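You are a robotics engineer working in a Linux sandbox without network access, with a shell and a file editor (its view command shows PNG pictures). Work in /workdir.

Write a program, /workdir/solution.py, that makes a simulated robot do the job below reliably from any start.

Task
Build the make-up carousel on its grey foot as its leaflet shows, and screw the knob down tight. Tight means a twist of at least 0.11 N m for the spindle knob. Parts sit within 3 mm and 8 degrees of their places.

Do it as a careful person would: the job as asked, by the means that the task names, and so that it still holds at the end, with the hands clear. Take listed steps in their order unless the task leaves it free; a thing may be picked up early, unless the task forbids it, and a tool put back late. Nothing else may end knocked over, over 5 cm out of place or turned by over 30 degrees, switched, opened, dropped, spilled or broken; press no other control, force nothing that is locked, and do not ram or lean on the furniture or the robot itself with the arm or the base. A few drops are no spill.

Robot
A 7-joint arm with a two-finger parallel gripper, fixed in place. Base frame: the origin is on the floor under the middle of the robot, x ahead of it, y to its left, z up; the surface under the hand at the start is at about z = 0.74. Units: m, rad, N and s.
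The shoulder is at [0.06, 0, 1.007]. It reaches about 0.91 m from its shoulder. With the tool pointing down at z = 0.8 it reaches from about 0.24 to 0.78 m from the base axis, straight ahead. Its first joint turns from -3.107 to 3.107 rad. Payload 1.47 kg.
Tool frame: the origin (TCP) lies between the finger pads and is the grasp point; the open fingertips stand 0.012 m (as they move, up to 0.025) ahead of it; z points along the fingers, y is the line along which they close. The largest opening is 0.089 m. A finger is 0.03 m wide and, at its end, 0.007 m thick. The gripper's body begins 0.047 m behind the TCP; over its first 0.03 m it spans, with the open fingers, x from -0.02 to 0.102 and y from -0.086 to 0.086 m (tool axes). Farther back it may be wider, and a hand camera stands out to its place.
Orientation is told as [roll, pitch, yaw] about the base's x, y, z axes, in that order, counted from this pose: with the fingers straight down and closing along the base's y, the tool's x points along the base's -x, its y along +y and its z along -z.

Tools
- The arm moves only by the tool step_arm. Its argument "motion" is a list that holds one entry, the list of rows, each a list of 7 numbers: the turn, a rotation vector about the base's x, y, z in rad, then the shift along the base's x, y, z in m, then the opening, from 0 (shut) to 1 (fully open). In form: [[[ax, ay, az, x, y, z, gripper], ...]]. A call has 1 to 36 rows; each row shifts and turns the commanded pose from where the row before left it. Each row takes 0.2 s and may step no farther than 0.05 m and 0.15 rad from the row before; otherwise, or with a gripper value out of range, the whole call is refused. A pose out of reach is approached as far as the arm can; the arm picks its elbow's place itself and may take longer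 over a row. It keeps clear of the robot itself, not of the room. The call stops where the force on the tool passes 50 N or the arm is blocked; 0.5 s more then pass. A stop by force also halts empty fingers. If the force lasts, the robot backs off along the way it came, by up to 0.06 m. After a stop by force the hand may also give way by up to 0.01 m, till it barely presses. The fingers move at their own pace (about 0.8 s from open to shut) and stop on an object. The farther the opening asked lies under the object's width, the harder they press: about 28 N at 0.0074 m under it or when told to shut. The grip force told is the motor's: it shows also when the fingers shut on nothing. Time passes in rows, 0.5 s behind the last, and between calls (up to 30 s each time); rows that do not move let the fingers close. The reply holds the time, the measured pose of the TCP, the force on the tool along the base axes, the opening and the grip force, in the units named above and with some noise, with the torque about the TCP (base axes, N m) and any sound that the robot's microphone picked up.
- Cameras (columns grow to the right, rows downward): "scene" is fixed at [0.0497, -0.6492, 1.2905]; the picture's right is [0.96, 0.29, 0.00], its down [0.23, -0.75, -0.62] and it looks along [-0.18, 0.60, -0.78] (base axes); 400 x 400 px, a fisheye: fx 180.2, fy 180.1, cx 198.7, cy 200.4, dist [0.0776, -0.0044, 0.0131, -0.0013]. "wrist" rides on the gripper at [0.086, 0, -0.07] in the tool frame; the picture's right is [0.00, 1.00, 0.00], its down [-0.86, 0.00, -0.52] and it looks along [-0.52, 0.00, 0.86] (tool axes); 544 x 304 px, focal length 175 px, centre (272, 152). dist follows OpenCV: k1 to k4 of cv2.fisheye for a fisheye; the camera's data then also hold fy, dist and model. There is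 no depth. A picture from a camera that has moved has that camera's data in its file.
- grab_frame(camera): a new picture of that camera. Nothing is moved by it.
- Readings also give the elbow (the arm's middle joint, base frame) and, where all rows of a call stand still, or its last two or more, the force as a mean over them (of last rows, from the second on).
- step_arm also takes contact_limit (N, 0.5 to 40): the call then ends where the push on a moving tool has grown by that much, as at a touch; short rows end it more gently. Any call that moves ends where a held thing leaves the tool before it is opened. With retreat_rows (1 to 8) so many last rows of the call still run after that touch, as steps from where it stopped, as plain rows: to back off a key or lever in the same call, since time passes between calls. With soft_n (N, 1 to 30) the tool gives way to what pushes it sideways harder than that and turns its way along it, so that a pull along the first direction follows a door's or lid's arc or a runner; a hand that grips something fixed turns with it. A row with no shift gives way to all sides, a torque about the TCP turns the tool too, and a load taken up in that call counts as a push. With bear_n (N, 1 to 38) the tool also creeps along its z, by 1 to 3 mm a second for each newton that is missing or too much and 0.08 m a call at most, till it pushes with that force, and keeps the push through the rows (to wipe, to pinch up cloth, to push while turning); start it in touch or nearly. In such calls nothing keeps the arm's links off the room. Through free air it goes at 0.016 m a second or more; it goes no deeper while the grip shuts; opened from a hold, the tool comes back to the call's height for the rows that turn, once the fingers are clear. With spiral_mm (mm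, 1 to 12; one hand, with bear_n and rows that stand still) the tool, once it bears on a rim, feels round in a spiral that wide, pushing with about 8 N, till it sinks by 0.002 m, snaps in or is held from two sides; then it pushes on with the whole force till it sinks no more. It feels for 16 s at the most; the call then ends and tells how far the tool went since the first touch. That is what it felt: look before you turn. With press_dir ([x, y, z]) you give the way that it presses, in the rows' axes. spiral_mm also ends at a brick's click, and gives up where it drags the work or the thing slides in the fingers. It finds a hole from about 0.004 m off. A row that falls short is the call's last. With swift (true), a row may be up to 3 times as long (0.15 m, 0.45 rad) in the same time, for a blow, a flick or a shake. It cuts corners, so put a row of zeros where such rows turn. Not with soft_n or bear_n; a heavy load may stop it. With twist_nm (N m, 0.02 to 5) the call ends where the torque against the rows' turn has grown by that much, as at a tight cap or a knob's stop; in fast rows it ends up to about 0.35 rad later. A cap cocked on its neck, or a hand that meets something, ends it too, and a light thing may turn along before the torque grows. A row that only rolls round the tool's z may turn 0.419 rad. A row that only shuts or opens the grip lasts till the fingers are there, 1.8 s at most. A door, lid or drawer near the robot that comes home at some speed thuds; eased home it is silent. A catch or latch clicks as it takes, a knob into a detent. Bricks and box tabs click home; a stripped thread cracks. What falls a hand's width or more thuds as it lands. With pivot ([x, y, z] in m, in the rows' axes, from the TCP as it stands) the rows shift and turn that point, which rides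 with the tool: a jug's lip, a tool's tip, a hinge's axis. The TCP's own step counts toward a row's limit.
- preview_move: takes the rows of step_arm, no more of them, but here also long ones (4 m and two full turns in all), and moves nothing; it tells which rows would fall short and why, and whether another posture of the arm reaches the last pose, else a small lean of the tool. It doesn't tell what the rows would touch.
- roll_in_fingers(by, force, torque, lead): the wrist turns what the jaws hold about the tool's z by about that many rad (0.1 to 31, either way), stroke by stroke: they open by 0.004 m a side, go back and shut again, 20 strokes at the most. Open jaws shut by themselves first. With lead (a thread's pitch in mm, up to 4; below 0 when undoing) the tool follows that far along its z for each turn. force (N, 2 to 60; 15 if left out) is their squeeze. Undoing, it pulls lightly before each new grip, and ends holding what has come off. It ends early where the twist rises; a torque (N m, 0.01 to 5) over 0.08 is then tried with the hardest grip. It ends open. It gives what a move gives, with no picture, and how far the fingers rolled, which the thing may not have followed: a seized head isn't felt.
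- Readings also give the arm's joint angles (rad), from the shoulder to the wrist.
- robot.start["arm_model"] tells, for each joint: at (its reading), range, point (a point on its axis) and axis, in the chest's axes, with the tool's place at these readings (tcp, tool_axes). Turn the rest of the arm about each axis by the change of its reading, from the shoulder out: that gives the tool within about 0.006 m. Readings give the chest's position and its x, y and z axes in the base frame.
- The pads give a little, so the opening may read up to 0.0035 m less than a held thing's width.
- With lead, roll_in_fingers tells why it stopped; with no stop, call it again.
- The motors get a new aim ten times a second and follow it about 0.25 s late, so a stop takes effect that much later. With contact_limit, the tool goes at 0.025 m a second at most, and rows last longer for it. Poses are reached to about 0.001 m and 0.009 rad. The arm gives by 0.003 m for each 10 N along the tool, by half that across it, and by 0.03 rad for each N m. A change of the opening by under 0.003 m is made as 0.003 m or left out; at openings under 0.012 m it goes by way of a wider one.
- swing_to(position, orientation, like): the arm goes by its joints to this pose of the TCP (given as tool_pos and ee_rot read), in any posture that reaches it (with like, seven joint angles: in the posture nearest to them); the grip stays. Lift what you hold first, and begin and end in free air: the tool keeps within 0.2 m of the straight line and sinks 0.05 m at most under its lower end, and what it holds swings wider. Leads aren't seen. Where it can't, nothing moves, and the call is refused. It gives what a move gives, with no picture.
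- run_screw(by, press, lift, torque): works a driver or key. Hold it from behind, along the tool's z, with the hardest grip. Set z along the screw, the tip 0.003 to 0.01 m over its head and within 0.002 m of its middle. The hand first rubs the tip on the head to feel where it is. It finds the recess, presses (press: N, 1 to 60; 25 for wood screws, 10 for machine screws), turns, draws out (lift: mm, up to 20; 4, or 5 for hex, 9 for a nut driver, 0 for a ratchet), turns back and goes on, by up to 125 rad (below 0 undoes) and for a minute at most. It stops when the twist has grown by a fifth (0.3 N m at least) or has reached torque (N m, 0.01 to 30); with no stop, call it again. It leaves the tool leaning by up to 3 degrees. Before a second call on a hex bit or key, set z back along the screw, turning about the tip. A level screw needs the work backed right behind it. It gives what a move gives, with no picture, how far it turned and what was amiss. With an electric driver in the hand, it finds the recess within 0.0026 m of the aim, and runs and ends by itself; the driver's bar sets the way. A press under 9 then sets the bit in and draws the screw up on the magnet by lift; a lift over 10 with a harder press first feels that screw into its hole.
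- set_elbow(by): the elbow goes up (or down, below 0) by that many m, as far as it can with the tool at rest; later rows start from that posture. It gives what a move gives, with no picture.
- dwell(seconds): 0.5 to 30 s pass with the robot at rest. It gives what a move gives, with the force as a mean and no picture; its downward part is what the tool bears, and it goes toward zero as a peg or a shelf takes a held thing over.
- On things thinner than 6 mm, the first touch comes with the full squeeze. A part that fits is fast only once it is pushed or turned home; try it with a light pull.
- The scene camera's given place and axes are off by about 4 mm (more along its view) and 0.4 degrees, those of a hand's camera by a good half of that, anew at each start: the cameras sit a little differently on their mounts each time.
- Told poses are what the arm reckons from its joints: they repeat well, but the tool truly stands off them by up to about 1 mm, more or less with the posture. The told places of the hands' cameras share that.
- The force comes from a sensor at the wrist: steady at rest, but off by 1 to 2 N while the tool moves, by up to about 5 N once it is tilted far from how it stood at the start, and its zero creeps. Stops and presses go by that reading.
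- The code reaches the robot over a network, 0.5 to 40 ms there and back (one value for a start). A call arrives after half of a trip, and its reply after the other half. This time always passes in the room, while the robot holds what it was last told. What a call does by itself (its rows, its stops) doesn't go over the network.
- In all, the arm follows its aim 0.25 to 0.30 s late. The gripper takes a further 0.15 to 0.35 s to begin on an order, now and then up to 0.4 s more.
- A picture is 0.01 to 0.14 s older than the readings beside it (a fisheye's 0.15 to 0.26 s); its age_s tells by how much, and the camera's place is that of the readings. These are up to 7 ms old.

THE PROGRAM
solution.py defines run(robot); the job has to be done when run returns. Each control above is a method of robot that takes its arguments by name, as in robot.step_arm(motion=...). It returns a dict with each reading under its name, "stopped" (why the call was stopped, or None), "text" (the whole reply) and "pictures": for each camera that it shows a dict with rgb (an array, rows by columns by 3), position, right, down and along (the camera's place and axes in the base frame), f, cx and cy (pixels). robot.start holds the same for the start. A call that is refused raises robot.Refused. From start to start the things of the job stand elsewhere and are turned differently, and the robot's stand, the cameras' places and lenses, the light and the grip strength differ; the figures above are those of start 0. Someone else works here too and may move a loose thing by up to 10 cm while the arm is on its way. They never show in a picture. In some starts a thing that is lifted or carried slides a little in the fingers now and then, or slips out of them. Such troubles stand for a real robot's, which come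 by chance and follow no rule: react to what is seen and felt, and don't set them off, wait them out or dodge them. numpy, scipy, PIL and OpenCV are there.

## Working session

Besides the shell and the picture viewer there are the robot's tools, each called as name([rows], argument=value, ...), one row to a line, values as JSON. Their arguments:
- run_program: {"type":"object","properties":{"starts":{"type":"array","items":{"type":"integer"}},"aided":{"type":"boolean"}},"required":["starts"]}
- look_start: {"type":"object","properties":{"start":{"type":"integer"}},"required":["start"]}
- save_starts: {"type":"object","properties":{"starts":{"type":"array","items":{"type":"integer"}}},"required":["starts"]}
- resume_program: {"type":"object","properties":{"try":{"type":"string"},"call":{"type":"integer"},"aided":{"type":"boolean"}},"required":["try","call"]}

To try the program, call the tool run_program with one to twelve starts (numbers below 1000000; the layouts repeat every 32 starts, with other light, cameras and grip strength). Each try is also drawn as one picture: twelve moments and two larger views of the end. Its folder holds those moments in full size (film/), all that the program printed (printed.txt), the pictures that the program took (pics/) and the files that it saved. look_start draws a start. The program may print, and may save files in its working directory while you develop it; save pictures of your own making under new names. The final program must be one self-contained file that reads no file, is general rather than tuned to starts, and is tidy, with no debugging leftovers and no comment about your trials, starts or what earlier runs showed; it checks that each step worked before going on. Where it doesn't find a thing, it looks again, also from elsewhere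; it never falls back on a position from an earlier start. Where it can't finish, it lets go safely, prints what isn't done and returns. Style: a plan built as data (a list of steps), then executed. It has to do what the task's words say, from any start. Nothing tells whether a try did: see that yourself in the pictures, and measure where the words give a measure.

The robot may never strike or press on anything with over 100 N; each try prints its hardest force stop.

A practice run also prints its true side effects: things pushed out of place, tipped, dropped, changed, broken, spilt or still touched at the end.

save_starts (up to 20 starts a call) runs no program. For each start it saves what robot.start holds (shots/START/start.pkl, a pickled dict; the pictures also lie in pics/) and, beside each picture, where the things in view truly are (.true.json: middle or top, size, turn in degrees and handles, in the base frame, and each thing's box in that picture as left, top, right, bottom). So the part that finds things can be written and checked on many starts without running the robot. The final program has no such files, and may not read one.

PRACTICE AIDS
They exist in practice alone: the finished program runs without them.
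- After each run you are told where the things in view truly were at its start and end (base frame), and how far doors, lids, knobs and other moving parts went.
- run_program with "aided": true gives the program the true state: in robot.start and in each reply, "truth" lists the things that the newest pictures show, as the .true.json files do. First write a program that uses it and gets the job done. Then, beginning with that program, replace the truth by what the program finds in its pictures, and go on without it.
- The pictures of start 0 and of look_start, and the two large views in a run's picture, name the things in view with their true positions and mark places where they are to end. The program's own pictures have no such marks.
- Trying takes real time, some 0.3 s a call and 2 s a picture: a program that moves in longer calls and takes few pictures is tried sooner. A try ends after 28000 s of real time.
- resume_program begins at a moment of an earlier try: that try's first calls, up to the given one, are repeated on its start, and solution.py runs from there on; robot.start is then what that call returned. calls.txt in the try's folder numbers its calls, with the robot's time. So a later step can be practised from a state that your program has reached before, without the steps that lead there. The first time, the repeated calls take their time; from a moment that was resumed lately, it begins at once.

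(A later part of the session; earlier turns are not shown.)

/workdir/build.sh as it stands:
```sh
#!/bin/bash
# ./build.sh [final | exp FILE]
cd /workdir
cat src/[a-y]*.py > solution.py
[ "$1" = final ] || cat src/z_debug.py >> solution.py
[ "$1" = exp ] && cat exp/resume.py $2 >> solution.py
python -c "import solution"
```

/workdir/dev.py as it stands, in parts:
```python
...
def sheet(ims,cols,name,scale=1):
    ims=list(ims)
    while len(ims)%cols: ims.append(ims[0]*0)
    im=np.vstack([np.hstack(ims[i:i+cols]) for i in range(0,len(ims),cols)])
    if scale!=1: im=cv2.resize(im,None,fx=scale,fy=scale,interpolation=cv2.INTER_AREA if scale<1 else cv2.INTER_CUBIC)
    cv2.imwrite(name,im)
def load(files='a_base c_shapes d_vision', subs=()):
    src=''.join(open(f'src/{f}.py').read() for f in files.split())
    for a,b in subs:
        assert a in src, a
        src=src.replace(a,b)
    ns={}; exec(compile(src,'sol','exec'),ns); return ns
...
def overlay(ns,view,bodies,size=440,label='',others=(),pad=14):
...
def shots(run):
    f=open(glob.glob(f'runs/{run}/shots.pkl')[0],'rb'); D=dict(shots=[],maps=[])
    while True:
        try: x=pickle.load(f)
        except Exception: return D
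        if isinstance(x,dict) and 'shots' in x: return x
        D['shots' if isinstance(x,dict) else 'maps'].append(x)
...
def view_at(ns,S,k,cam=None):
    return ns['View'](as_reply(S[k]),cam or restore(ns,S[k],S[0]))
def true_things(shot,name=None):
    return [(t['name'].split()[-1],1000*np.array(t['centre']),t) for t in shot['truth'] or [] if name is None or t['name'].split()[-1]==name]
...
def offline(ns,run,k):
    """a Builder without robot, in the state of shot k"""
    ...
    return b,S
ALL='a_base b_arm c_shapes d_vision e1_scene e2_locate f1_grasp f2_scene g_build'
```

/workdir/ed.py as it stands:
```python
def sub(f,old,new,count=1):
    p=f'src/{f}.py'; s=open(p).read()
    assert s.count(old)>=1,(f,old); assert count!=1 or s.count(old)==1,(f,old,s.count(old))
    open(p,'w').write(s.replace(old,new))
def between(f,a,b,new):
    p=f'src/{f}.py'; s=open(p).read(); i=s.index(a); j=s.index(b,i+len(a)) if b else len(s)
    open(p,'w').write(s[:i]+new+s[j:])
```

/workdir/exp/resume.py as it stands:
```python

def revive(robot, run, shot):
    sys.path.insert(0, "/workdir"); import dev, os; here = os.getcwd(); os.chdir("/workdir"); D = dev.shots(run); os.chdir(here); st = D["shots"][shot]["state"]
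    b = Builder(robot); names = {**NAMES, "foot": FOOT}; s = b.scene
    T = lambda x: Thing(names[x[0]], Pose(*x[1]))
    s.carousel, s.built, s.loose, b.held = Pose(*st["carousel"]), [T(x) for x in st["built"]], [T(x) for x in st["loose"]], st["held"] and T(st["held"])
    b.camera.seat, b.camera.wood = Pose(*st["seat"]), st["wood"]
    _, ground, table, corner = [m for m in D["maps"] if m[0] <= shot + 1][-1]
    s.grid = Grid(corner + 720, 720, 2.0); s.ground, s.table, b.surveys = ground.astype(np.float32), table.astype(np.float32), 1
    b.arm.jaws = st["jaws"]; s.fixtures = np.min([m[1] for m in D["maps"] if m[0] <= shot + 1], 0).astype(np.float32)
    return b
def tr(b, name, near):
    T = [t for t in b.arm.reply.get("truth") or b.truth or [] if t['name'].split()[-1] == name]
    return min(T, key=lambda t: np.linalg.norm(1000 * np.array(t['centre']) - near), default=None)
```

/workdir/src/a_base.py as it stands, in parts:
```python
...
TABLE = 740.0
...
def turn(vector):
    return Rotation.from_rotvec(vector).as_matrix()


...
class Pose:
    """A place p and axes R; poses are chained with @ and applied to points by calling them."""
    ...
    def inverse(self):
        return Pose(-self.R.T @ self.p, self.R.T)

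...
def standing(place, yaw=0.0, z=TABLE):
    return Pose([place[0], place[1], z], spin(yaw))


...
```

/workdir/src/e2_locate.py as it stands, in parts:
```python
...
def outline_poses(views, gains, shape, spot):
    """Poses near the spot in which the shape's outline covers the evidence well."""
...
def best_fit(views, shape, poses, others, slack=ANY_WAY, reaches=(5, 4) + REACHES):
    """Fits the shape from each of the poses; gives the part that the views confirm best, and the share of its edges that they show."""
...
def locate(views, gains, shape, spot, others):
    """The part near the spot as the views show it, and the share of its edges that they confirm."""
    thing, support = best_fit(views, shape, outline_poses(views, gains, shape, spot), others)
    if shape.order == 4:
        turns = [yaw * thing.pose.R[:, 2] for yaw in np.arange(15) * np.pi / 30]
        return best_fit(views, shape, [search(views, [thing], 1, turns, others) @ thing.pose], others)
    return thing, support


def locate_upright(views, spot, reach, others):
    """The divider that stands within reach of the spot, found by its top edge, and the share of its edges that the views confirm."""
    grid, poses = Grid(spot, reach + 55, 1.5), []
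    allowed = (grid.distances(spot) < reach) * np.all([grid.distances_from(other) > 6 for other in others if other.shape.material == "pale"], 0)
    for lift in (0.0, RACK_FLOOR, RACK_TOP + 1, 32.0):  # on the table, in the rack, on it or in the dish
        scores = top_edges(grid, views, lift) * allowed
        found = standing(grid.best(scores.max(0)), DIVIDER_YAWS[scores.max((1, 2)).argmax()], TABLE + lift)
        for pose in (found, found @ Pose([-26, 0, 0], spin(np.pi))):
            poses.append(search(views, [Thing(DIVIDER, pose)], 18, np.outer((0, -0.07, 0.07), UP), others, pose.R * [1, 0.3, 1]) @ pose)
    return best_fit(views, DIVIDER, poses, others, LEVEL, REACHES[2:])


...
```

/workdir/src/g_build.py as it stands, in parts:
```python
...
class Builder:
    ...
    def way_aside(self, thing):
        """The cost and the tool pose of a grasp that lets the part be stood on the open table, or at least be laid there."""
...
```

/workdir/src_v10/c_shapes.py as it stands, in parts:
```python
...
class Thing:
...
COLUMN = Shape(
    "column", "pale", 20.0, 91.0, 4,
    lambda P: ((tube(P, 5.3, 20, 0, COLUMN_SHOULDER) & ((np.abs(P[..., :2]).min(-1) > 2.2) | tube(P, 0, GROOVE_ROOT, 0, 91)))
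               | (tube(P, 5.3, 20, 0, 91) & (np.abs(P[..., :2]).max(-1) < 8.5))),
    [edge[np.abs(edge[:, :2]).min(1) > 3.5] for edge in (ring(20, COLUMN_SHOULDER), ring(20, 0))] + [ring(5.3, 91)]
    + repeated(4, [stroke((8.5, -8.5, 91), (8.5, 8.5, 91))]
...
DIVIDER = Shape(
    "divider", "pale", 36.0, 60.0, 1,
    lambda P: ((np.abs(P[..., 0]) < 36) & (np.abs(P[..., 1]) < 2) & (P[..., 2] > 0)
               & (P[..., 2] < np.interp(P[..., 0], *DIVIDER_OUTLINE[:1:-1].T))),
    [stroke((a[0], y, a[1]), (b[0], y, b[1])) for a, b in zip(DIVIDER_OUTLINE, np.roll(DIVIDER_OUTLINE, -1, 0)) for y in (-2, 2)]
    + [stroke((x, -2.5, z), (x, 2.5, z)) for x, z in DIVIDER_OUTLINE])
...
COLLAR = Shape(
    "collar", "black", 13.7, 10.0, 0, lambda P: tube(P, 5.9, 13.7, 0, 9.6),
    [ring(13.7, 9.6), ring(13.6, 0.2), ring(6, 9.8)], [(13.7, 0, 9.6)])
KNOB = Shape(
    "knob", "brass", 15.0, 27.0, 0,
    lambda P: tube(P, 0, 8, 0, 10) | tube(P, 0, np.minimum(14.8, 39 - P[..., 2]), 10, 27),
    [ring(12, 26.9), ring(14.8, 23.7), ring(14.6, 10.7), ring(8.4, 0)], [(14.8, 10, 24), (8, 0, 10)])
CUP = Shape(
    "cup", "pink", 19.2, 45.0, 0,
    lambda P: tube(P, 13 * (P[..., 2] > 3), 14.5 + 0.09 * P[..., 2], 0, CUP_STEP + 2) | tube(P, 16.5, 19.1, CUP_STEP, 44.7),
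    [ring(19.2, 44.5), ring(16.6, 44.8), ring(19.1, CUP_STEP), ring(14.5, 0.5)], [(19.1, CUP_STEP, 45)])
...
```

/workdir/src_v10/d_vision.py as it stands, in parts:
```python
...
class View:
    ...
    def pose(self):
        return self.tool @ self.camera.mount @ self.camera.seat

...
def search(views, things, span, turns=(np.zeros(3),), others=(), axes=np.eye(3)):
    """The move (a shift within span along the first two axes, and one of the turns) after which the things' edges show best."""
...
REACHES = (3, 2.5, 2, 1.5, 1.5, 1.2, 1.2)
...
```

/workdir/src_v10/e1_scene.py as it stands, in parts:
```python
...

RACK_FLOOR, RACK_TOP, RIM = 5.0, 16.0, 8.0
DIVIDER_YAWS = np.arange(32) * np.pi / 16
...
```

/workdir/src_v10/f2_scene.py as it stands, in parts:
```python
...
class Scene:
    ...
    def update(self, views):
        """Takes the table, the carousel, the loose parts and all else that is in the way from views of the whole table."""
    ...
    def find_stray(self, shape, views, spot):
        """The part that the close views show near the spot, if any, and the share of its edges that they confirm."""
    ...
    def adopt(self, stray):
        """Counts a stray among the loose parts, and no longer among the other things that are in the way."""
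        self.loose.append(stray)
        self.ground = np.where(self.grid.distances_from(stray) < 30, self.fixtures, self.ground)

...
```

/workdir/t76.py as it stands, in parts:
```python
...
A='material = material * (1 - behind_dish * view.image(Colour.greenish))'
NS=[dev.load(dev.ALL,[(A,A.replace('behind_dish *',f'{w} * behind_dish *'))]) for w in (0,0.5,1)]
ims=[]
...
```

View /workdir/v/a.png

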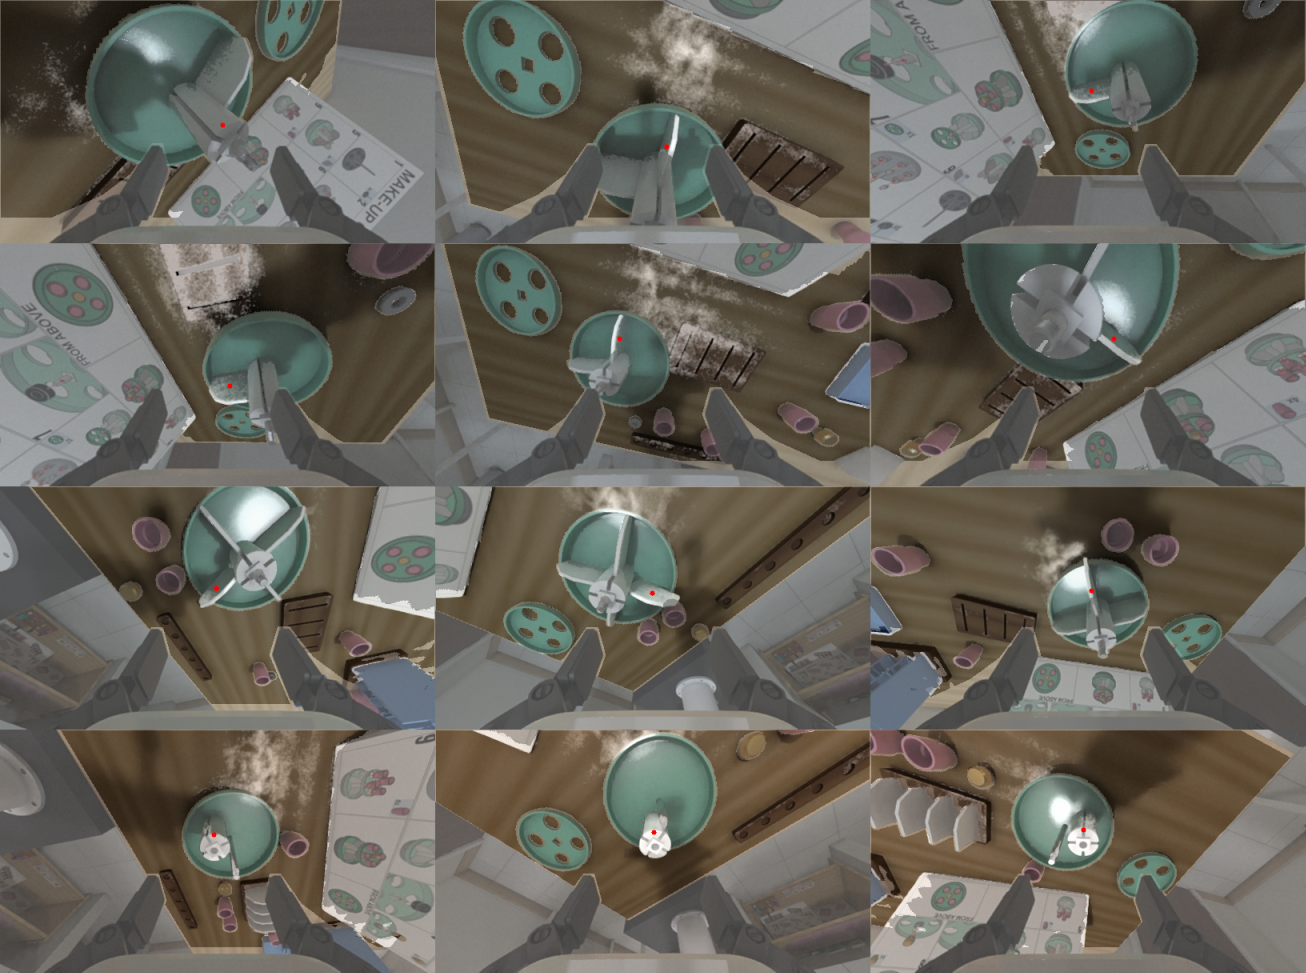

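```bash
cd /workdir && python - <<'E'
from ed import *
sub('e2_locate','''    thing, support = best_fit(views, shape, outline_poses(views, gains, shape, spot), others)
''','''    poses = outline_poses(views, gains, shape, spot)
    if shape in (COLUMN, CUP, KNOB, COLLAR):
        upright = [standing(spot, 0.0, TABLE + lift) for lift in (0.0, IN_DISH)]
        poses += [search(views, [Thing(shape, pose)], 28, others=others) @ pose for pose in upright]
    thing, support = best_fit(views, shape, poses, others)
''')
sub('e2_locate','(0.0, RACK_FLOOR, RACK_TOP + 1, 32.0)','(0.0, RACK_FLOOR, RACK_TOP + 1, IN_DISH)')
sub('e1_scene','RACK_FLOOR, RACK_TOP, RIM = 5.0, 16.0, 8.0','RACK_FLOOR, RACK_TOP, IN_DISH, RIM = 5.0, 16.0, 32.0, 8.0')
E
sed -i 's/for w in (0,0.5,1)/for w in (1,)/' t76.py; python t76.py; python - <<'E'
import dev,numpy as np
ns=dev.load(dev.ALL); globals().update({k:v for k,v in ns.items() if not k.startswith('__')})
b,S=dev.offline(ns,'057_start365',131); s=b.scene
t=Thing(DIVIDER,Pose([398.5,517.84,772.67],turn([-0.798,-0.934,1.595]))); s.adopt(t)
c,tool=b.way_aside(t); print(c,tool and t.pose.inverse()(tool.p))
E
```

```text
042_start226 360 | spot 109 err 1 tilt 0 sup 0.43
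042_start226 363 | spot 131 err 28 tilt 0 sup 0.28
048_start344 109 | spot 17 err 16 tilt 73 sup 0.20
050_start357 253 | spot 26 err 0 tilt 0 sup 0.58
041_start6 215 | spot 6 err 1 tilt 90 sup 0.61
057_start365 137 | spot 13 err 1 tilt 67 sup 0.53
057_start365 108 | spot 11 err 1 tilt 66 sup 0.45
057_start365 151 | spot 16 err 1 tilt 66 sup 0.45
9.734356106344359 [ 1.12478915e-08 -9.56005731e+00  4.21610704e+01]
```

```bash
cd /workdir && ./build.sh exp exp/drop6.py
```

```text
(no output)
```

run_program(starts=[363,365,368,369,370,371], aided=true)

```text
start 363: the program ran to its end; ended at 2197 s after 1339 calls; force stops 0; side effects: none; picture: runs/058_start363/film.png
truly, at the start (base frame, m): carousel foot middle [0.328, 0.532, 0.812], turned -48.0 degrees; turntable dish middle [0.132, 0.613, 0.752], turned -42.0 degrees; grooved column middle [0.628, 0.301, 0.785], turned -109.0 degrees; dish divider middle [0.533, 0.48, 0.775], turned -135.0 degrees; dish divider middle [0.561, 0.451, 0.775], turned -135.0 degrees; dish divider middle [0.59, 0.423, 0.775], turned -135.0 degrees; dish divider middle [0.618, 0.395, 0.775], turned -135.0 degrees; cup deck middle [0.257, 0.766, 0.748], turned -47.0 degrees; brush cup middle [0.229, 0.453, 0.762], turned 141.0 degrees; brush cup middle [0.477, 0.401, 0.762], turned -171.0 degrees; brush cup middle [0.534, 0.336, 0.762], turned 117.0 degrees; brush cup middle [0.503, 0.24, 0.762], turned -10.0 degrees; bearing ball middle [0.301, 0.664, 0.748], turned -23.0 degrees; bearing ball middle [0.449, 0.51, 0.748], turned 14.0 degrees; bearing ball middle [0.188, 0.503, 0.748], turned -178.0 degrees; bearing ball middle [0.392, 0.352, 0.748], turned -39.0 degrees
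truly, at the end (base frame, m): carousel foot middle [0.328, 0.532, 0.812], turned -48.0 degrees; turntable dish middle [0.328, 0.532, 0.78], turned -60.0 degrees; grooved column middle [0.328, 0.531, 0.817], turned -73.0 degrees; dish divider middle [0.371, 0.546, 0.802], turned 19.0 degrees; dish divider middle [0.313, 0.574, 0.802], turned 110.0 degrees; cup deck middle [0.257, 0.766, 0.748], turned -47.0 degrees; brush cup middle [0.229, 0.453, 0.762], turned 141.0 degrees; brush cup middle [0.477, 0.401, 0.762], turned -171.0 degrees; brush cup middle [0.534, 0.336, 0.762], turned 117.0 degrees; brush cup middle [0.503, 0.24, 0.762], turned -10.0 degrees; spindle collar middle [0.707, 0.332, 0.745], turned 56.0 degrees; spindle knob middle [0.432, 0.459, 0.753], turned -103.0 degrees; ball block middle [0.375, 0.276, 0.746], turned -45.0 degrees
gave up, as no divider is to be seen
not done: divider 3 into its groove
gave up, as no divider is to be seen
not done: divider 4 into its groove

start 365: the program ran to its end; ended at 1266 s after 783 calls; force stops 0; side effects: none; picture: runs/058_start365/film.png
truly, at the start (base frame, m): carousel foot middle [0.274, 0.546, 0.812], turned 131.0 degrees; turntable dish middle [0.058, 0.591, 0.752], turned 133.0 degrees; grooved column middle [0.158, 0.479, 0.785], turned 96.0 degrees; dish divider middle [0.459, 0.478, 0.775], turned -136.0 degrees; dish divider middle [0.487, 0.449, 0.775], turned -136.0 degrees; dish divider middle [0.514, 0.42, 0.775], turned -136.0 degrees; dish divider middle [0.542, 0.392, 0.775], turned -136.0 degrees; cup deck middle [0.21, 0.726, 0.748], turned -52.0 degrees; brush cup middle [0.442, 0.247, 0.762], turned 16.0 degrees; brush cup middle [0.511,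 0.132, 0.762], turned -134.0 degrees; brush cup middle [0.339, 0.325, 0.762], turned 68.0 degrees; brush cup middle [0.587, 0.312, 0.762], turned 122.0 degrees; bearing ball middle [0.411, 0.594, 0.748], turned -40.0 degrees; bearing ball middle [0.347, 0.669, 0.748], turned -161.0 degrees; bearing ball middle [0.318, 0.414, 0.748], turned 76.0 degrees; spindle collar middle [0.625, 0.463, 0.745], turned 157.0 degrees
truly, at the end (base frame, m): turntable dish middle [0.273, 0.546, 0.78], turned 110.0 degrees; grooved column middle [0.274, 0.546, 0.817], turned 108.0 degrees; dish divider middle [0.259, 0.59, 0.802], turned 109.0 degrees; dish divider middle [0.23, 0.532, 0.802], turned -162.0 degrees; dish divider middle [0.317, 0.561, 0.802], turned 19.0 degrees; dish divider middle [0.288, 0.503, 0.802], turned -71.0 degrees; cup deck middle [0.21, 0.726, 0.748], turned -52.0 degrees; brush cup middle [0.442, 0.247, 0.762], turned 16.0 degrees; brush cup middle [0.511, 0.132, 0.762], turned -134.0 degrees; brush cup middle [0.339, 0.325, 0.762], turned 68.0 degrees; brush cup middle [0.587, 0.312, 0.762], turned 122.0 degrees; spindle collar middle [0.625, 0.463, 0.745], turned 157.0 degrees; spindle knob middle [0.242, 0.416, 0.753], turned 8.0 degrees; ball block middle [0.304, 0.276, 0.746], turned -45.0 degrees; divider block middle [0.5, 0.435, 0.748], turned -46.0 degrees

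start 368: the program ran to its end; ended at 2432 s after 1433 calls; force stops 0; side effects: none; picture: runs/058_start368/film.png
truly, at the start (base frame, m): carousel foot middle [0.41, -0.177, 0.812], turned -90.0 degrees; turntable dish middle [0.335, 0.035, 0.752], turned -87.0 degrees; grooved column middle [0.353, -0.506, 0.785], turned -153.0 degrees; dish divider middle [0.538, -0.349, 0.775], turned -177.0 degrees; dish divider middle [0.54, -0.389, 0.775], turned -177.0 degrees; dish divider middle [0.542, -0.429, 0.775], turned -177.0 degrees; dish divider middle [0.545, -0.469, 0.775], turned -177.0 degrees; cup deck middle [0.524, 0.02, 0.748], turned -83.0 degrees; brush cup middle [0.524, -0.108, 0.762], turned 109.0 degrees; brush cup middle [0.438, -0.586, 0.762], turned 88.0 degrees; brush cup middle [0.394, -0.35, 0.762], turned -80.0 degrees; brush cup middle [0.399, -0.424, 0.762], turned -55.0 degrees; bearing ball middle [0.52, -0.172, 0.748], turned -22.0 degrees; bearing ball middle [0.532, -0.287, 0.748], turned -103.0 degrees; bearing ball middle [0.31, -0.369, 0.748], turned -72.0 degrees; bearing ball middle [0.254, -0.204, 0.748], turned 108.0 degrees
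truly, at the end (base frame, m): carousel foot middle [0.406, -0.179, 0.812], turned -90.0 degrees; turntable dish middle [0.406, -0.179, 0.78], turned -149.0 degrees; grooved column middle [0.406, -0.179, 0.817], turned -171.0 degrees; dish divider middle [0.361, -0.185, 0.802], turned -173.0 degrees; dish divider middle [0.451, -0.172, 0.802], turned 8.0 degrees; dish divider middle [0.4, -0.134, 0.802], turned 97.0 degrees; dish divider middle [0.413, -0.224, 0.802], turned -82.0 degrees; cup deck middle [0.524, 0.02, 0.748], turned -83.0 degrees; brush cup middle [0.524, -0.108, 0.762], turned 109.0 degrees; brush cup middle [0.438, -0.586, 0.762], turned 88.0 degrees; brush cup middle [0.394, -0.35, 0.762], turned -80.0 degrees; brush cup middle [0.399, -0.424, 0.762], turned -55.0 degrees; spindle collar middle [0.317, -0.296, 0.745], turned -115.0 degrees; spindle knob middle [0.458, -0.286, 0.753], turned 60.0 degrees; ball block middle [0.26, -0.37, 0.746], turned -90.0 degrees; divider block middle [0.542, -0.409, 0.748], turned -87.0 degrees

start 369: the program ran to its end; ended at 1345 s after 849 calls; force stops 0; side effects: none; picture: runs/058_start369/film.png
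truly, at the start (base frame, m): carousel foot middle [0.118, 0.47, 0.812], turned -14.0 degrees; turntable dish middle [-0.083, 0.371, 0.752], turned -10.0 degrees; grooved column middle [0.251, 0.447, 0.785], turned 3.0 degrees; dish divider middle [0.281, 0.589, 0.775], turned -89.0 degrees; dish divider middle [0.321, 0.59, 0.775], turned -89.0 degrees; dish divider middle [0.361, 0.59, 0.775], turned -89.0 degrees; dish divider middle [0.401, 0.591, 0.775], turned -89.0 degrees; cup deck middle [-0.077, 0.572, 0.748], turned -5.0 degrees; brush cup middle [0.48, 0.548, 0.762], turned 169.0 degrees; brush cup middle [0.182, 0.604, 0.762], turned -38.0 degrees; brush cup middle [0.392, 0.378, 0.762], turned 65.0 degrees; brush cup middle [0.431, 0.466, 0.762], turned -103.0 degrees; bearing ball middle [0.339, 0.379, 0.748], turned -102.0 degrees; bearing ball middle [0.496, 0.5, 0.748], turned 153.0 degrees; bearing ball middle [0.331, 0.459, 0.748], turned 9.0 degrees; bearing ball middle [0.266, 0.376, 0.748], turned 80.0 degrees
truly, at the end (base frame, m): carousel foot middle [0.118, 0.47, 0.812], turned -14.0 degrees; turntable dish middle [0.118, 0.47, 0.78], turned -61.0 degrees; grooved column middle [0.119, 0.47, 0.817], turned 44.0 degrees; dish divider middle [0.085, 0.439, 0.802], turned -138.0 degrees; dish divider middle [0.087, 0.504, 0.802], turned 133.0 degrees; dish divider middle [0.15, 0.437, 0.802], turned -47.0 degrees; dish divider middle [0.152, 0.502, 0.802], turned 43.0 degrees; cup deck middle [-0.077, 0.572, 0.748], turned -5.0 degrees; brush cup middle [0.48, 0.548, 0.762], turned 169.0 degrees; brush cup middle [0.201, 0.544, 0.762], turned -37.0 degrees; brush cup middle [0.392, 0.378, 0.762], turned 65.0 degrees; brush cup middle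 [0.431, 0.466, 0.762], turned -103.0 degrees; spindle collar middle [0.495, 0.443, 0.745], turned 119.0 degrees; spindle knob middle [0.605, 0.336, 0.753], turned 166.0 degrees; ball block middle [0.32, 0.31, 0.746], turned 0.0 degrees

start 370: the program ran to its end; ended at 1523 s after 972 calls; force stops 0; side effects: none; picture: runs/058_start370/film.png
truly, at the start (base frame, m): carousel foot middle [0.257, 0.461, 0.812], turned -4.0 degrees; turntable dish middle [0.025, 0.383, 0.752], turned -6.0 degrees; grooved column middle [0.397, 0.44, 0.785], turned 86.0 degrees; dish divider middle [0.393, 0.574, 0.775], turned -93.0 degrees; dish divider middle [0.433, 0.573, 0.775], turned -93.0 degrees; dish divider middle [0.472, 0.571, 0.775], turned -93.0 degrees; dish divider middle [0.512, 0.569, 0.775], turned -93.0 degrees; cup deck middle [0.028, 0.572, 0.748], turned 1.0 degrees; brush cup middle [0.532, 0.428, 0.762], turned 118.0 degrees; brush cup middle [0.223, 0.284, 0.762], turned 62.0 degrees; brush cup middle [0.647, 0.336, 0.762], turned 60.0 degrees; brush cup middle [0.47, 0.436, 0.762], turned 97.0 degrees; bearing ball middle [0.174, 0.343, 0.748], turned 50.0 degrees; bearing ball middle [0.546, 0.48, 0.748], turned -156.0 degrees; spindle collar middle [0.237, 0.344, 0.745], turned -18.0 degrees; spindle knob middle [0.302, 0.62, 0.753], turned 90.0 degrees
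truly, at the end (base frame, m): carousel foot middle [0.257, 0.461, 0.812], turned -4.0 degrees; turntable dish middle [0.257, 0.461, 0.78], turned -39.0 degrees; grooved column middle [0.257, 0.461, 0.817], turned 112.0 degrees; dish divider middle [0.275, 0.419, 0.802], turned -68.0 degrees; dish divider middle [0.24, 0.503, 0.802], turned 112.0 degrees; dish divider middle [0.3, 0.479, 0.802], turned 22.0 degrees; dish divider middle [0.215, 0.444, 0.802], turned -159.0 degrees; cup deck middle [0.028, 0.572, 0.748], turned 1.0 degrees; brush cup middle [0.532, 0.428, 0.762], turned 118.0 degrees; brush cup middle [0.223, 0.284, 0.762], turned 62.0 degrees; brush cup middle [0.647, 0.336, 0.762], turned 60.0 degrees; brush cup middle [0.47, 0.436, 0.762], turned 97.0 degrees; spindle collar middle [0.594, 0.306, 0.745], turned -93.0 degrees; spindle knob middle [0.302, 0.62, 0.753], turned 90.0 degrees; ball block middle [0.42, 0.31, 0.746], turned 0.0 degrees

start 371: the program ran to its end; ended at 1382 s after 849 calls; force stops 0; side effects: none; picture: runs/058_start371/film.png
truly, at the start (base frame, m): carousel foot middle [0.4, -0.194, 0.812], turned 3.0 degrees; turntable dish middle [0.328, 0.02, 0.752], turned -90.0 degrees; grooved column middle [0.562, -0.214, 0.785], turned 165.0 degrees; dish divider middle [0.522, -0.327, 0.775], turned -176.0 degrees; dish divider middle [0.524, -0.367, 0.775], turned -176.0 degrees; dish divider middle [0.527, -0.407, 0.775], turned -176.0 degrees; dish divider middle [0.53, -0.447, 0.775], turned -176.0 degrees; cup deck middle [0.524, 0.019, 0.748], turned -59.0 degrees; brush cup middle [0.456, -0.551, 0.762], turned -180.0 degrees; brush cup middle [0.273, -0.206, 0.762], turned 5.0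 degrees; brush cup middle [0.413, -0.37, 0.762], turned 109.0 degrees; brush cup middle [0.347, -0.471, 0.762], turned 30.0 degrees; bearing ball middle [0.499, -0.255, 0.748], turned -90.0 degrees; bearing ball middle [0.439, -0.457, 0.748], turned 153.0 degrees; bearing ball middle [0.353, -0.408, 0.748], turned 166.0 degrees; spindle collar middle [0.363, -0.304, 0.745], turned -40.0 degrees
truly, at the end (base frame, m): carousel foot middle [0.4, -0.194, 0.812], turned 3.0 degrees; turntable dish middle [0.401, -0.195, 0.78], turned -132.0 degrees; grooved column middle [0.4, -0.195, 0.817], turned -76.0 degrees; dish divider middle [0.445, -0.185, 0.802], turned 12.0 degrees; dish divider middle [0.391, -0.151, 0.802], turned 102.0 degrees; dish divider middle [0.411, -0.239, 0.802], turned -78.0 degrees; dish divider middle [0.356, -0.204, 0.802], turned -168.0 degrees; cup deck middle [0.524, 0.019, 0.748], turned -59.0 degrees; brush cup middle [0.456, -0.551, 0.762], turned -180.0 degrees; brush cup middle [0.273, -0.206, 0.762], turned 5.0 degrees; brush cup middle [0.413, -0.37, 0.762], turned 109.0 degrees; brush cup middle [0.347, -0.471, 0.762], turned 30.0 degrees; spindle collar middle [0.324, -0.57, 0.745], turned -26.0 degrees; spindle knob middle [0.293, -0.1, 0.753], turned 3.0 degrees; ball block middle [0.26, -0.37, 0.746], turned -90.0 degrees; divider block middle [0.526, -0.387, 0.748], turned -86.0 degrees
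truly, parts that move: light switch rocker turns from -7 (shut) to 7 (open) degrees: 7 at the start, 7 to 7 on the way, 7 at the end
```

```bash
cd /workdir; for s in 363 368; do echo == $s; grep "TROUBLE\|stray\|draw\|dropped\|set down\|FAILED" runs/058_start$s/log.txt | grep -v "forced drop" | sed 's/ r\[[^]]*\]//; s/ || .*//' | cut -c1-170 | head -34; done
```

```text
== 363
[579 #73 c375] STEP   dropped at [556. 447. 849.] from axis 243
[625 #80 c404] stray divider [558.98 452.58 757.64] 0.28 [576.67 443.25 748.  ] | err [ 1.3 -1.7 -2. ] mytilt 55 yaw 0 tilt 45
[724 #97 c464] stray divider [559.46 452.73 757.08] 0.29 [572.67 439.25 753.  ] | err [ 1.9 -1.5 -2.6] mytilt 55 yaw 0 tilt 45
[748 #100 c477] stray divider [706.   440.34 774.88] 0.23 [692.67 455.25 763.  ] | err [95.5 41.2 -0.1] mytilt 90 yaw 175 tilt 6
[776 #103 c492] stray divider [559.32 452.2  757.03] 0.26 [583.95 455.08 758.  ] | err [ 2.  -0.7 -1.7] mytilt 53 yaw 3 tilt 45
[801 #106 c505] stray divider [579.27 -14.13 745.  ] 0.17 [631.95 -60.92 868.  ] | err [ -11.7 -436.1    0. ] mytilt 0 yaw -90 tilt 6
[826 #109 c518] stray divider [709.81 442.07 772.81] 0.13 [691.95 455.08 768.  ] | err [96.8 38.6  6.3] mytilt 73 yaw -14 tilt 6
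[850 #111 c528] TROUBLE the divider is in the way of the fingers
[894 #117 c556] stray divider [559.83 446.66 767.24] 0.18 [585.22 445.79 763.  ] | err [ 4.4 -5.2  7.4] mytilt 55 yaw 6 tilt 46
[919 #120 c569] stray divider [591.66 418.84 745.  ] 0.24 [641.22 437.79 743.  ] | err [ 0.7 -3.2  0. ] mytilt 0 yaw -3 tilt 6
[1018 #137 c628] stray divider [595.14 416.17 803.6 ] 0.23 [581.22 441.79 763.  ] | err [ 3.1 -3.8  8.7] mytilt 127 yaw -179 tilt 46
[1041 #140 c640] stray divider [672.64 452.68 745.  ] 0.12 [637.22 441.79 743.  ] | err [81.6 30.7 -0. ] mytilt 0 yaw 117 tilt 6
[1070 #143 c655] stray divider [594.91 415.95 803.3 ] 0.23 [579.97 438.91 763.  ] | err [ 3.5 -4.1  7.8] mytilt 128 yaw -179 tilt 46
[1094 #146 c668] stray divider [595.43 415.4  787.85] 0.12 [635.97 426.91 753.  ] | err [ 4.5 -0.6 -3.5] mytilt 118 yaw 178 tilt 46
[1119 #149 c681] stray divider [432.2  757.38 791.54] 0.18 [443.97 746.91 753.  ] | err [ 88.  207.6 -23.4] mytilt 116 yaw 35 tilt 0
[1119 #149 c681] TROUBLE no divider is to be seen
[1166 #155 c710] stray divider [594.97 415.83 803.71] 0.24 [581.22 441.79 763.  ] | err [ 2.7 -4.3  8.9] mytilt 126 yaw -179 tilt 46
[1189 #158 c723] stray divider [559.01 454.07 758.62] 0.12 [637.22 437.79 743.  ] | err [ 1.6 -1.6 -2.8] mytilt 59 yaw -178 tilt 46
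[1284 #175 c783] stray divider [595.47 416.47 803.84] 0.23 [581.22 441.79 763.  ] | err [ 3.8 -4.3  7.9] mytilt 129 yaw -179 tilt 46
[1308 #178 c796] stray divider [563.15 456.69 757.57] 0.12 [637.22 441.79 743.  ] | err [ 3.8 -1.2 -4.5] mytilt 60 yaw -4 tilt 46
[1333 #180 c808] stray divider [907.23 500.38 772.  ] 0.27 [863.16 473.59 770.  ] | err [316.2  78.4  27. ] mytilt 0 yaw 149 tilt 6
[1355 #183 c821] stray divider [593.21 414.65 801.88] 0.23 [584.16 443.09 763.  ] | err [ 2.4 -4.7  6.4] mytilt 128 yaw -180 tilt 46
[1381 #186 c836] stray divider [595.53 413.25 788.72] 0.13 [636.16 419.09 743.  ] | err [ 5.6 -1.7 -2.1] mytilt 117 yaw 176 tilt 46
[1381 #186 c836] TROUBLE no divider is to be seen
[1427 #192 c864] stray divider [595.1  415.97 803.64] 0.23 [581.22 441.79 763.  ] | err [ 2.9 -4.1  8.8] mytilt 126 yaw -180 tilt 46
[1451 #195 c877] stray divider [560.93 455.28 757.56] 0.14 [637.22 441.79 743.  ] | err [ 3.4 -0.4 -3.7] mytilt 58 yaw 1 tilt 46
[1478 #198 c892] stray divider [604.97 416.75 793.81] 0.13 [605.22 389.79 743.  ] | err [ 8.2 -4.9  3. ] mytilt 117 yaw -171 tilt 46
[1577 #215 c951] stray divider [594.99 416.06 804.02] 0.22 [589.22 449.79 763.  ] | err [ 2.6 -4.2  9.2] mytilt 126 yaw -179 tilt 46
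[1600 #218 c963] stray divider [562.79 447.68 765.19] 0.17 [593.22 393.79 743.  ] | err [ 6.6 -6.1  4.5] mytilt 57 yaw 3 tilt 46
[1624 #221 c975] stray divider [561.48 447.93 766.32] 0.22 [583.77 447.05 758.  ] | err [ 3.  -5.5  8.3] mytilt 51 yaw 1 tilt 46
[1648 #224 c987] stray divider [596.3  413.9  789.56] 0.12 [635.77 423.05 743.  ] | err [ 6.1 -1.5 -1.6] mytilt 118 yaw 176 tilt 46
[1670 #227 c999] stray divider [558.8  448.47 770.42] 0.18 [527.77 439.05 798.  ] | err [ 2.5 -5.  10.1] mytilt 56 yaw 3 tilt 46
[1670 #227 c999] TROUBLE no divider is to be seen
[1712 #233 c1025] stray divider [595.3  416.05 803.32] 0.24 [581.22 441.79 763.  ] | err [ 3.7 -4.2  7.7] mytilt 128 yaw -179 tilt 46
== 368
[517 #66 c326] STEP   dropped at [ 493. -227.  880.] from axis 98
[577 #73 c355] stray divider [ 223.85 -191.54  772.  ] 0.07 [ 241.6  -229.99  770.  ] | err [-303.1   17.5   60. ] mytilt 0 yaw -3 tilt 90
[603 #76 c369] stray divider [ 556.22 -209.03  742.27] 0.53 [ 521.1  -209.49  763.  ] | err [-0.8 -0.2  0.2] mytilt 90 yaw 0 tilt 90
[689 #90 c421] set down divider [ 285.98 -598.93  742.72] | err [-233.  -115.   -32.3] mytilt 90 yaw 117 tilt 0
[689 #90 c421] TROUBLE the divider is only half turned over
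[733 #96 c449] stray divider [ 286.63 -599.11  742.36] 0.59 [ 312. -596.  743.] | err [0.6 0.9 0.3] mytilt 90 yaw 0 tilt 90
[878 #116 c533] STEP   dropped at [ 453. -252.  898.] from axis 87
[938 #123 c561] stray divider [ 498.37 -321.6   741.78] 0.52 [ 492.85 -304.93  743.  ] | err [-0.9  0.9 -0. ] mytilt 55 yaw -0 tilt 55
[1029 #137 c612] set down divider [ 386. -512.  740.] | err [74. 73. 28.] mytilt 0 yaw 165 tilt 90
[1140 #149 c679] STEP   dropped at [ 415. -430.  874.] from axis 253
[1184 #156 c707] stray divider [ 438.37 -447.48  742.29] 0.57 [ 446.8  -481.93  743.  ] | err [-0.4  0.3  0.1] mytilt 90 yaw -0 tilt 90
[1282 #170 c761] set down divider [ 629.12 -299.91  742.28] | err [186.  -54.  -59.7] mytilt 90 yaw -84 tilt 0
[1282 #170 c761] TROUBLE the divider is only half turned over
[1329 #176 c789] stray divider [ 628.48 -300.02  742.05] 0.55 [ 610. -282.  743.] | err [-0.7  0.8  0. ] mytilt 90 yaw -1 tilt 90
[1414 #190 c840] set down divider [ 370.93 -476.05  742.72] | err [ 30.  101.    0.7] mytilt 90 yaw -15 tilt 90
[1414 #190 c840] TROUBLE the divider is only half turned over
[1461 #196 c869] stray divider [ 370.53 -475.61  742.06] 0.58 [ 338. -488.  743.] | err [-0.5  0.8  0.2] mytilt 90 yaw -0 tilt 90
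[1540 #210 c916] TROUBLE stopped in row 21: the held thing left the tool; the commanded pose is now the measured one
[1587 #217 c946] stray divider [ 421.87 -503.77  742.4 ] 0.58 [ 442.58 -489.05  743.  ] | err [-0.3  0.7  0.2] mytilt 90 yaw 0 tilt 90
[1678 #231 c997] set down divider [ 416.   -512.08  742.38] | err [-52.  -33.    0.3] mytilt 90 yaw 122 tilt 90
[1678 #231 c997] TROUBLE the divider is only half turned over
[1722 #237 c1025] stray divider [ 415.93 -512.01  742.29] 0.60 [ 386. -520.  743.] | err [-0.1  1.   0.2] mytilt 90 yaw 0 tilt 90
[1808 #251 c1076] set down divider [ 386. -512.  740.] | err [ 0.  1. 28.] mytilt 0 yaw -135 tilt 90
[1902 #260 c1127] STEP   dropped at [ 313. -585.  796.] from axis 417
[1949 #267 c1156] stray divider [ 285.85 -600.24  742.37] 0.58 [ 311.74 -597.38  743.  ] | err [0.6 0.2 0.2] mytilt 90 yaw 0 tilt 90
[2039 #281 c1208] set down divider [ 312. -586.  740.] | err [ 1.  0. 28.] mytilt 0 yaw 179 tilt 90
[2056 #283 c1217] TROUBLE the divider is not in the fingers
[2104 #290 c1247] stray divider [ 313.03 -584.43  742.2 ] 0.56 [ 288.84 -609.02  743.  ] | err [-0.   0.7  0.2] mytilt 90 yaw -0 tilt 90
[2202 #304 c1300] set down divider [ 312. -588.  740.] | err [25. 11. 28.] mytilt 0 yaw 165 tilt 90
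[2219 #306 c1309] TROUBLE the divider is not in the fingers
[2266 #313 c1339] stray divider [ 321.52 -586.01  742.05] 0.61 [ 294.89 -598.9   743.  ] | err [-0.7  0.2  0.1] mytilt 90 yaw 0 tilt 90
[2363 #327 c1390] set down divider [ 308. -590.  740.] | err [15.  3. 28.] mytilt 0 yaw -163 tilt 90
```

```bash
cd /workdir && cat > t77.py <<'E'
import dev,sys,numpy as np,cv2
ns=dev.load(dev.ALL); globals().update({k:v for k,v in ns.items() if not k.startswith('__')})
np.set_printoptions(suppress=True,precision=1,linewidth=200)
D=dev.shots('058_start363'); dev.shots=lambda r:D; ims=[]
for k in (80,137):
    b,S=dev.offline(ns,'058_start363',k); s=b.scene
    V=[dev.view_at(ns,S,j,b.camera) for j in (k-2,k-1,k)]
    print([(c,t['tilt'],t['yaw']) for _,c,t in dev.true_things(S[k],'divider')],[t.middle for t in s.loose if t.shape is DIVIDER])
    th,sup=s.find_stray(DIVIDER,V,np.array([576.67,443.25,748.])); print(th.middle,np.degrees(th.pose.tilt),sup)
    ims+=[dev.overlay(ns,v,[(DIVIDER,th.pose)],others=s.loose,pad=60) for v in V]
dev.sheet(ims,3,'v/a.png')
E
python t77.py
```

```text
[(array([371., 546., 802.]), 0, 19.0), (array([575., 437., 777.]), 45, -135.0), (array([591., 422., 775.]), 6, -135.0)] [array([589.2, 421.8, 775. ])]
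[576.7 435.6 775.1] 54.732464200110634 0.2715896691928725
[(array([371., 546., 802.]), 0, 19.0), (array([575., 437., 777.]), 46, -135.0), (array([591., 422., 775.]), 6, -135.0), (array([313., 574., 802.]), 0, 110.0)] []
[580.3 431.9 784.9] 54.22640983589964 0.17614072256714758
```

View /workdir/v/a.png

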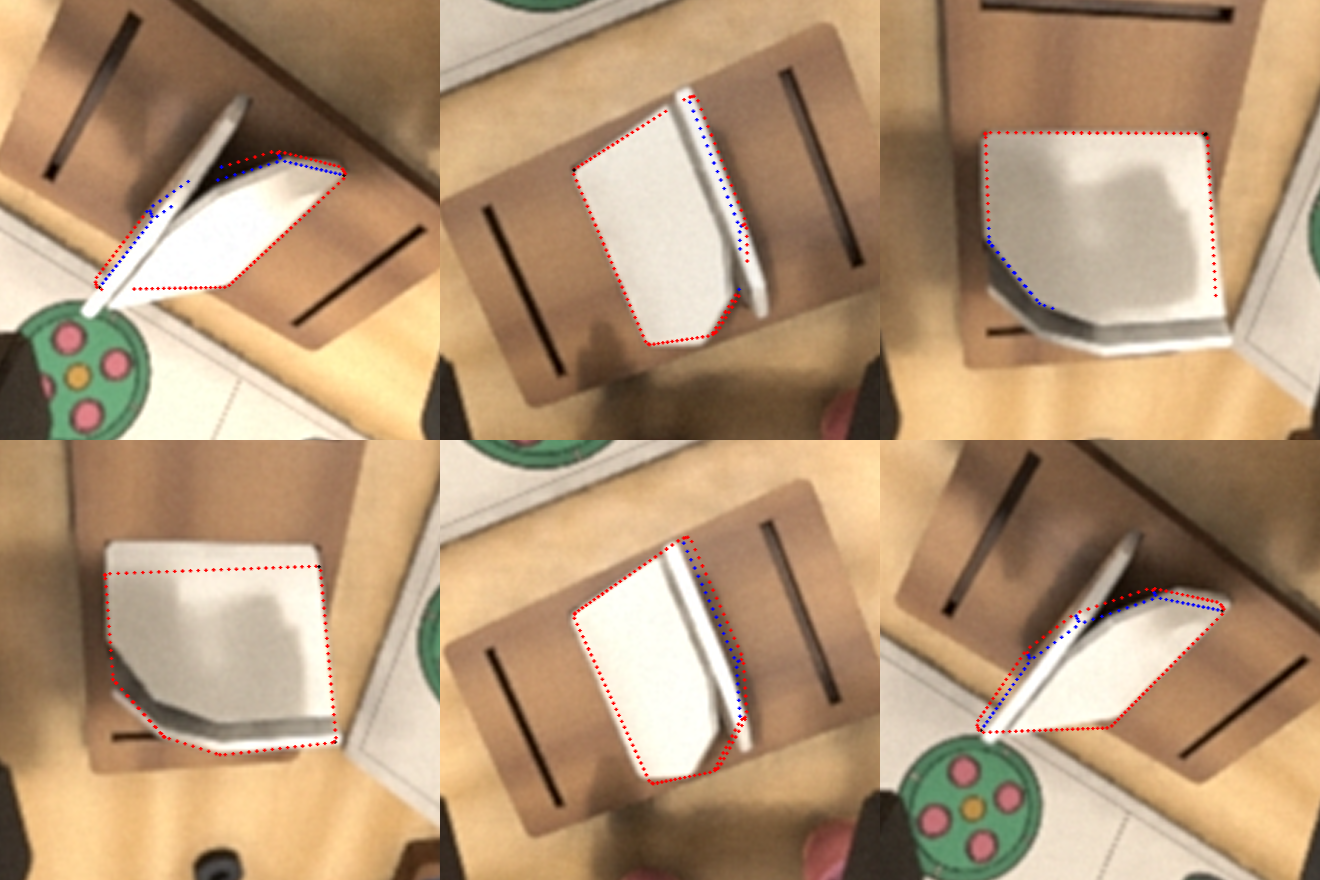

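```bash
cd /workdir && cat > t77.py <<'E'
import dev,sys,numpy as np,cv2
ns=dev.load(dev.ALL); globals().update({k:v for k,v in ns.items() if not k.startswith('__')})
np.set_printoptions(suppress=True,precision=1,linewidth=200)
D=dev.shots('058_start363'); dev.shots=lambda r:D; ims=[]
def polish(V,th,others,a=0.15):
    m=Pose(th.middle)
    return best_fit(V,th.shape,[th.pose]+[m@Pose(R=turn(v))@m.inverse()@th.pose for v in a*np.vstack([th.pose.R.T,-th.pose.R.T])],others)
for k in (80,97,103):
    b,S=dev.offline(ns,'058_start363',k); s=b.scene
    V=[dev.view_at(ns,S,j,b.camera) for j in (k-2,k-1,k)]
    nb=[t for t in s.loose if t.shape is DIVIDER][0]
    for lean in (0,1):
        if lean:
            poses=[nb.pose@Pose(R=turn([a,0,0])) for a in (-0.1,0,0.1)]
            print('  nb',[ (round(np.degrees(t.pose.tilt)),round(q,2)) for t,q in (best_fit(V,DIVIDER,[p],[],(2,2,1,0.05,0.01,0.05),REACHES[2:]) for p in poses)])
            nb.pose=best_fit(V,DIVIDER,poses,[],(2,2,1,0.05,0.01,0.05),REACHES[2:])[0].pose
        th,sup=s.find_stray(DIVIDER,V,np.array([576.67,443.25,748.])); print(k,lean,th.middle,round(np.degrees(th.pose.tilt)),round(sup,2),end=' -> ')
        for _ in range(2):
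            th,sup=polish(V,th,s.loose); print(th.middle,round(np.degrees(th.pose.tilt)),round(sup,2),end=' ')
        print()
    # both unknown
b,S=dev.offline(ns,'058_start363',137); s=b.scene; V=[dev.view_at(ns,S,j,b.camera) for j in (135,136,137)]
th,sup=s.find_stray(DIVIDER,V,np.array([581.,441,763])); print(th.middle,round(np.degrees(th.pose.tilt)),round(sup,2))
for _ in range(2):
    th,sup=polish(V,th,s.loose); print(th.middle,round(np.degrees(th.pose.tilt)),round(sup,2),end=' ')
th,sup=locate_upright(V,np.array([581.,441,763]),45,[Thing(COLUMN,Pose())]); print('up',th.middle,sup)
E
python t77.py
```

```text
80 0 [576.7 435.6 775.1] 55 0.27 -> [575.6 435.9 776.2] 51 0.31 [574.  436.5 778.1] 46 0.5 
  nb [(6, np.float64(0.2)), (0, np.float64(0.15)), (5, np.float64(0.09))]
80 1 [574.1 436.5 778. ] 46 0.54 -> [574.  436.5 778. ] 46 0.55 [574.  436.5 778. ] 46 0.55 
97 0 [577.2 435.5 774.9] 55 0.27 -> [576.1 436.2 776.1] 50 0.31 [574.3 436.4 777.6] 46 0.48 
  nb [(6, np.float64(0.29)), (0, np.float64(0.12)), (4, np.float64(0.11))]
97 1 [574.4 436.5 777.5] 46 0.54 -> [574.6 436.5 777.5] 46 0.54 [574.3 436.5 777.4] 46 0.54 
103 0 [577.1 435.5 773.1] 56 0.28 -> [576.1 436.2 775. ] 51 0.31 [574.3 436.5 777. ] 46 0.46 
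  nb [(5, np.float64(0.16)), (0, np.float64(0.15)), (6, np.float64(0.08))]
103 1 [574.7 436.6 777.1] 46 0.51 -> [574.5 436.6 776.9] 46 0.5 [574.3 436.5 776.9] 46 0.5 
[578.2 433.2 786.4] 126 0.24
[578.2 433.2 786.3] 127 0.24 [578.2 433.2 786.3] 127 0.24 up [578.8 419.7 787. ] 0.08523576080391781
```

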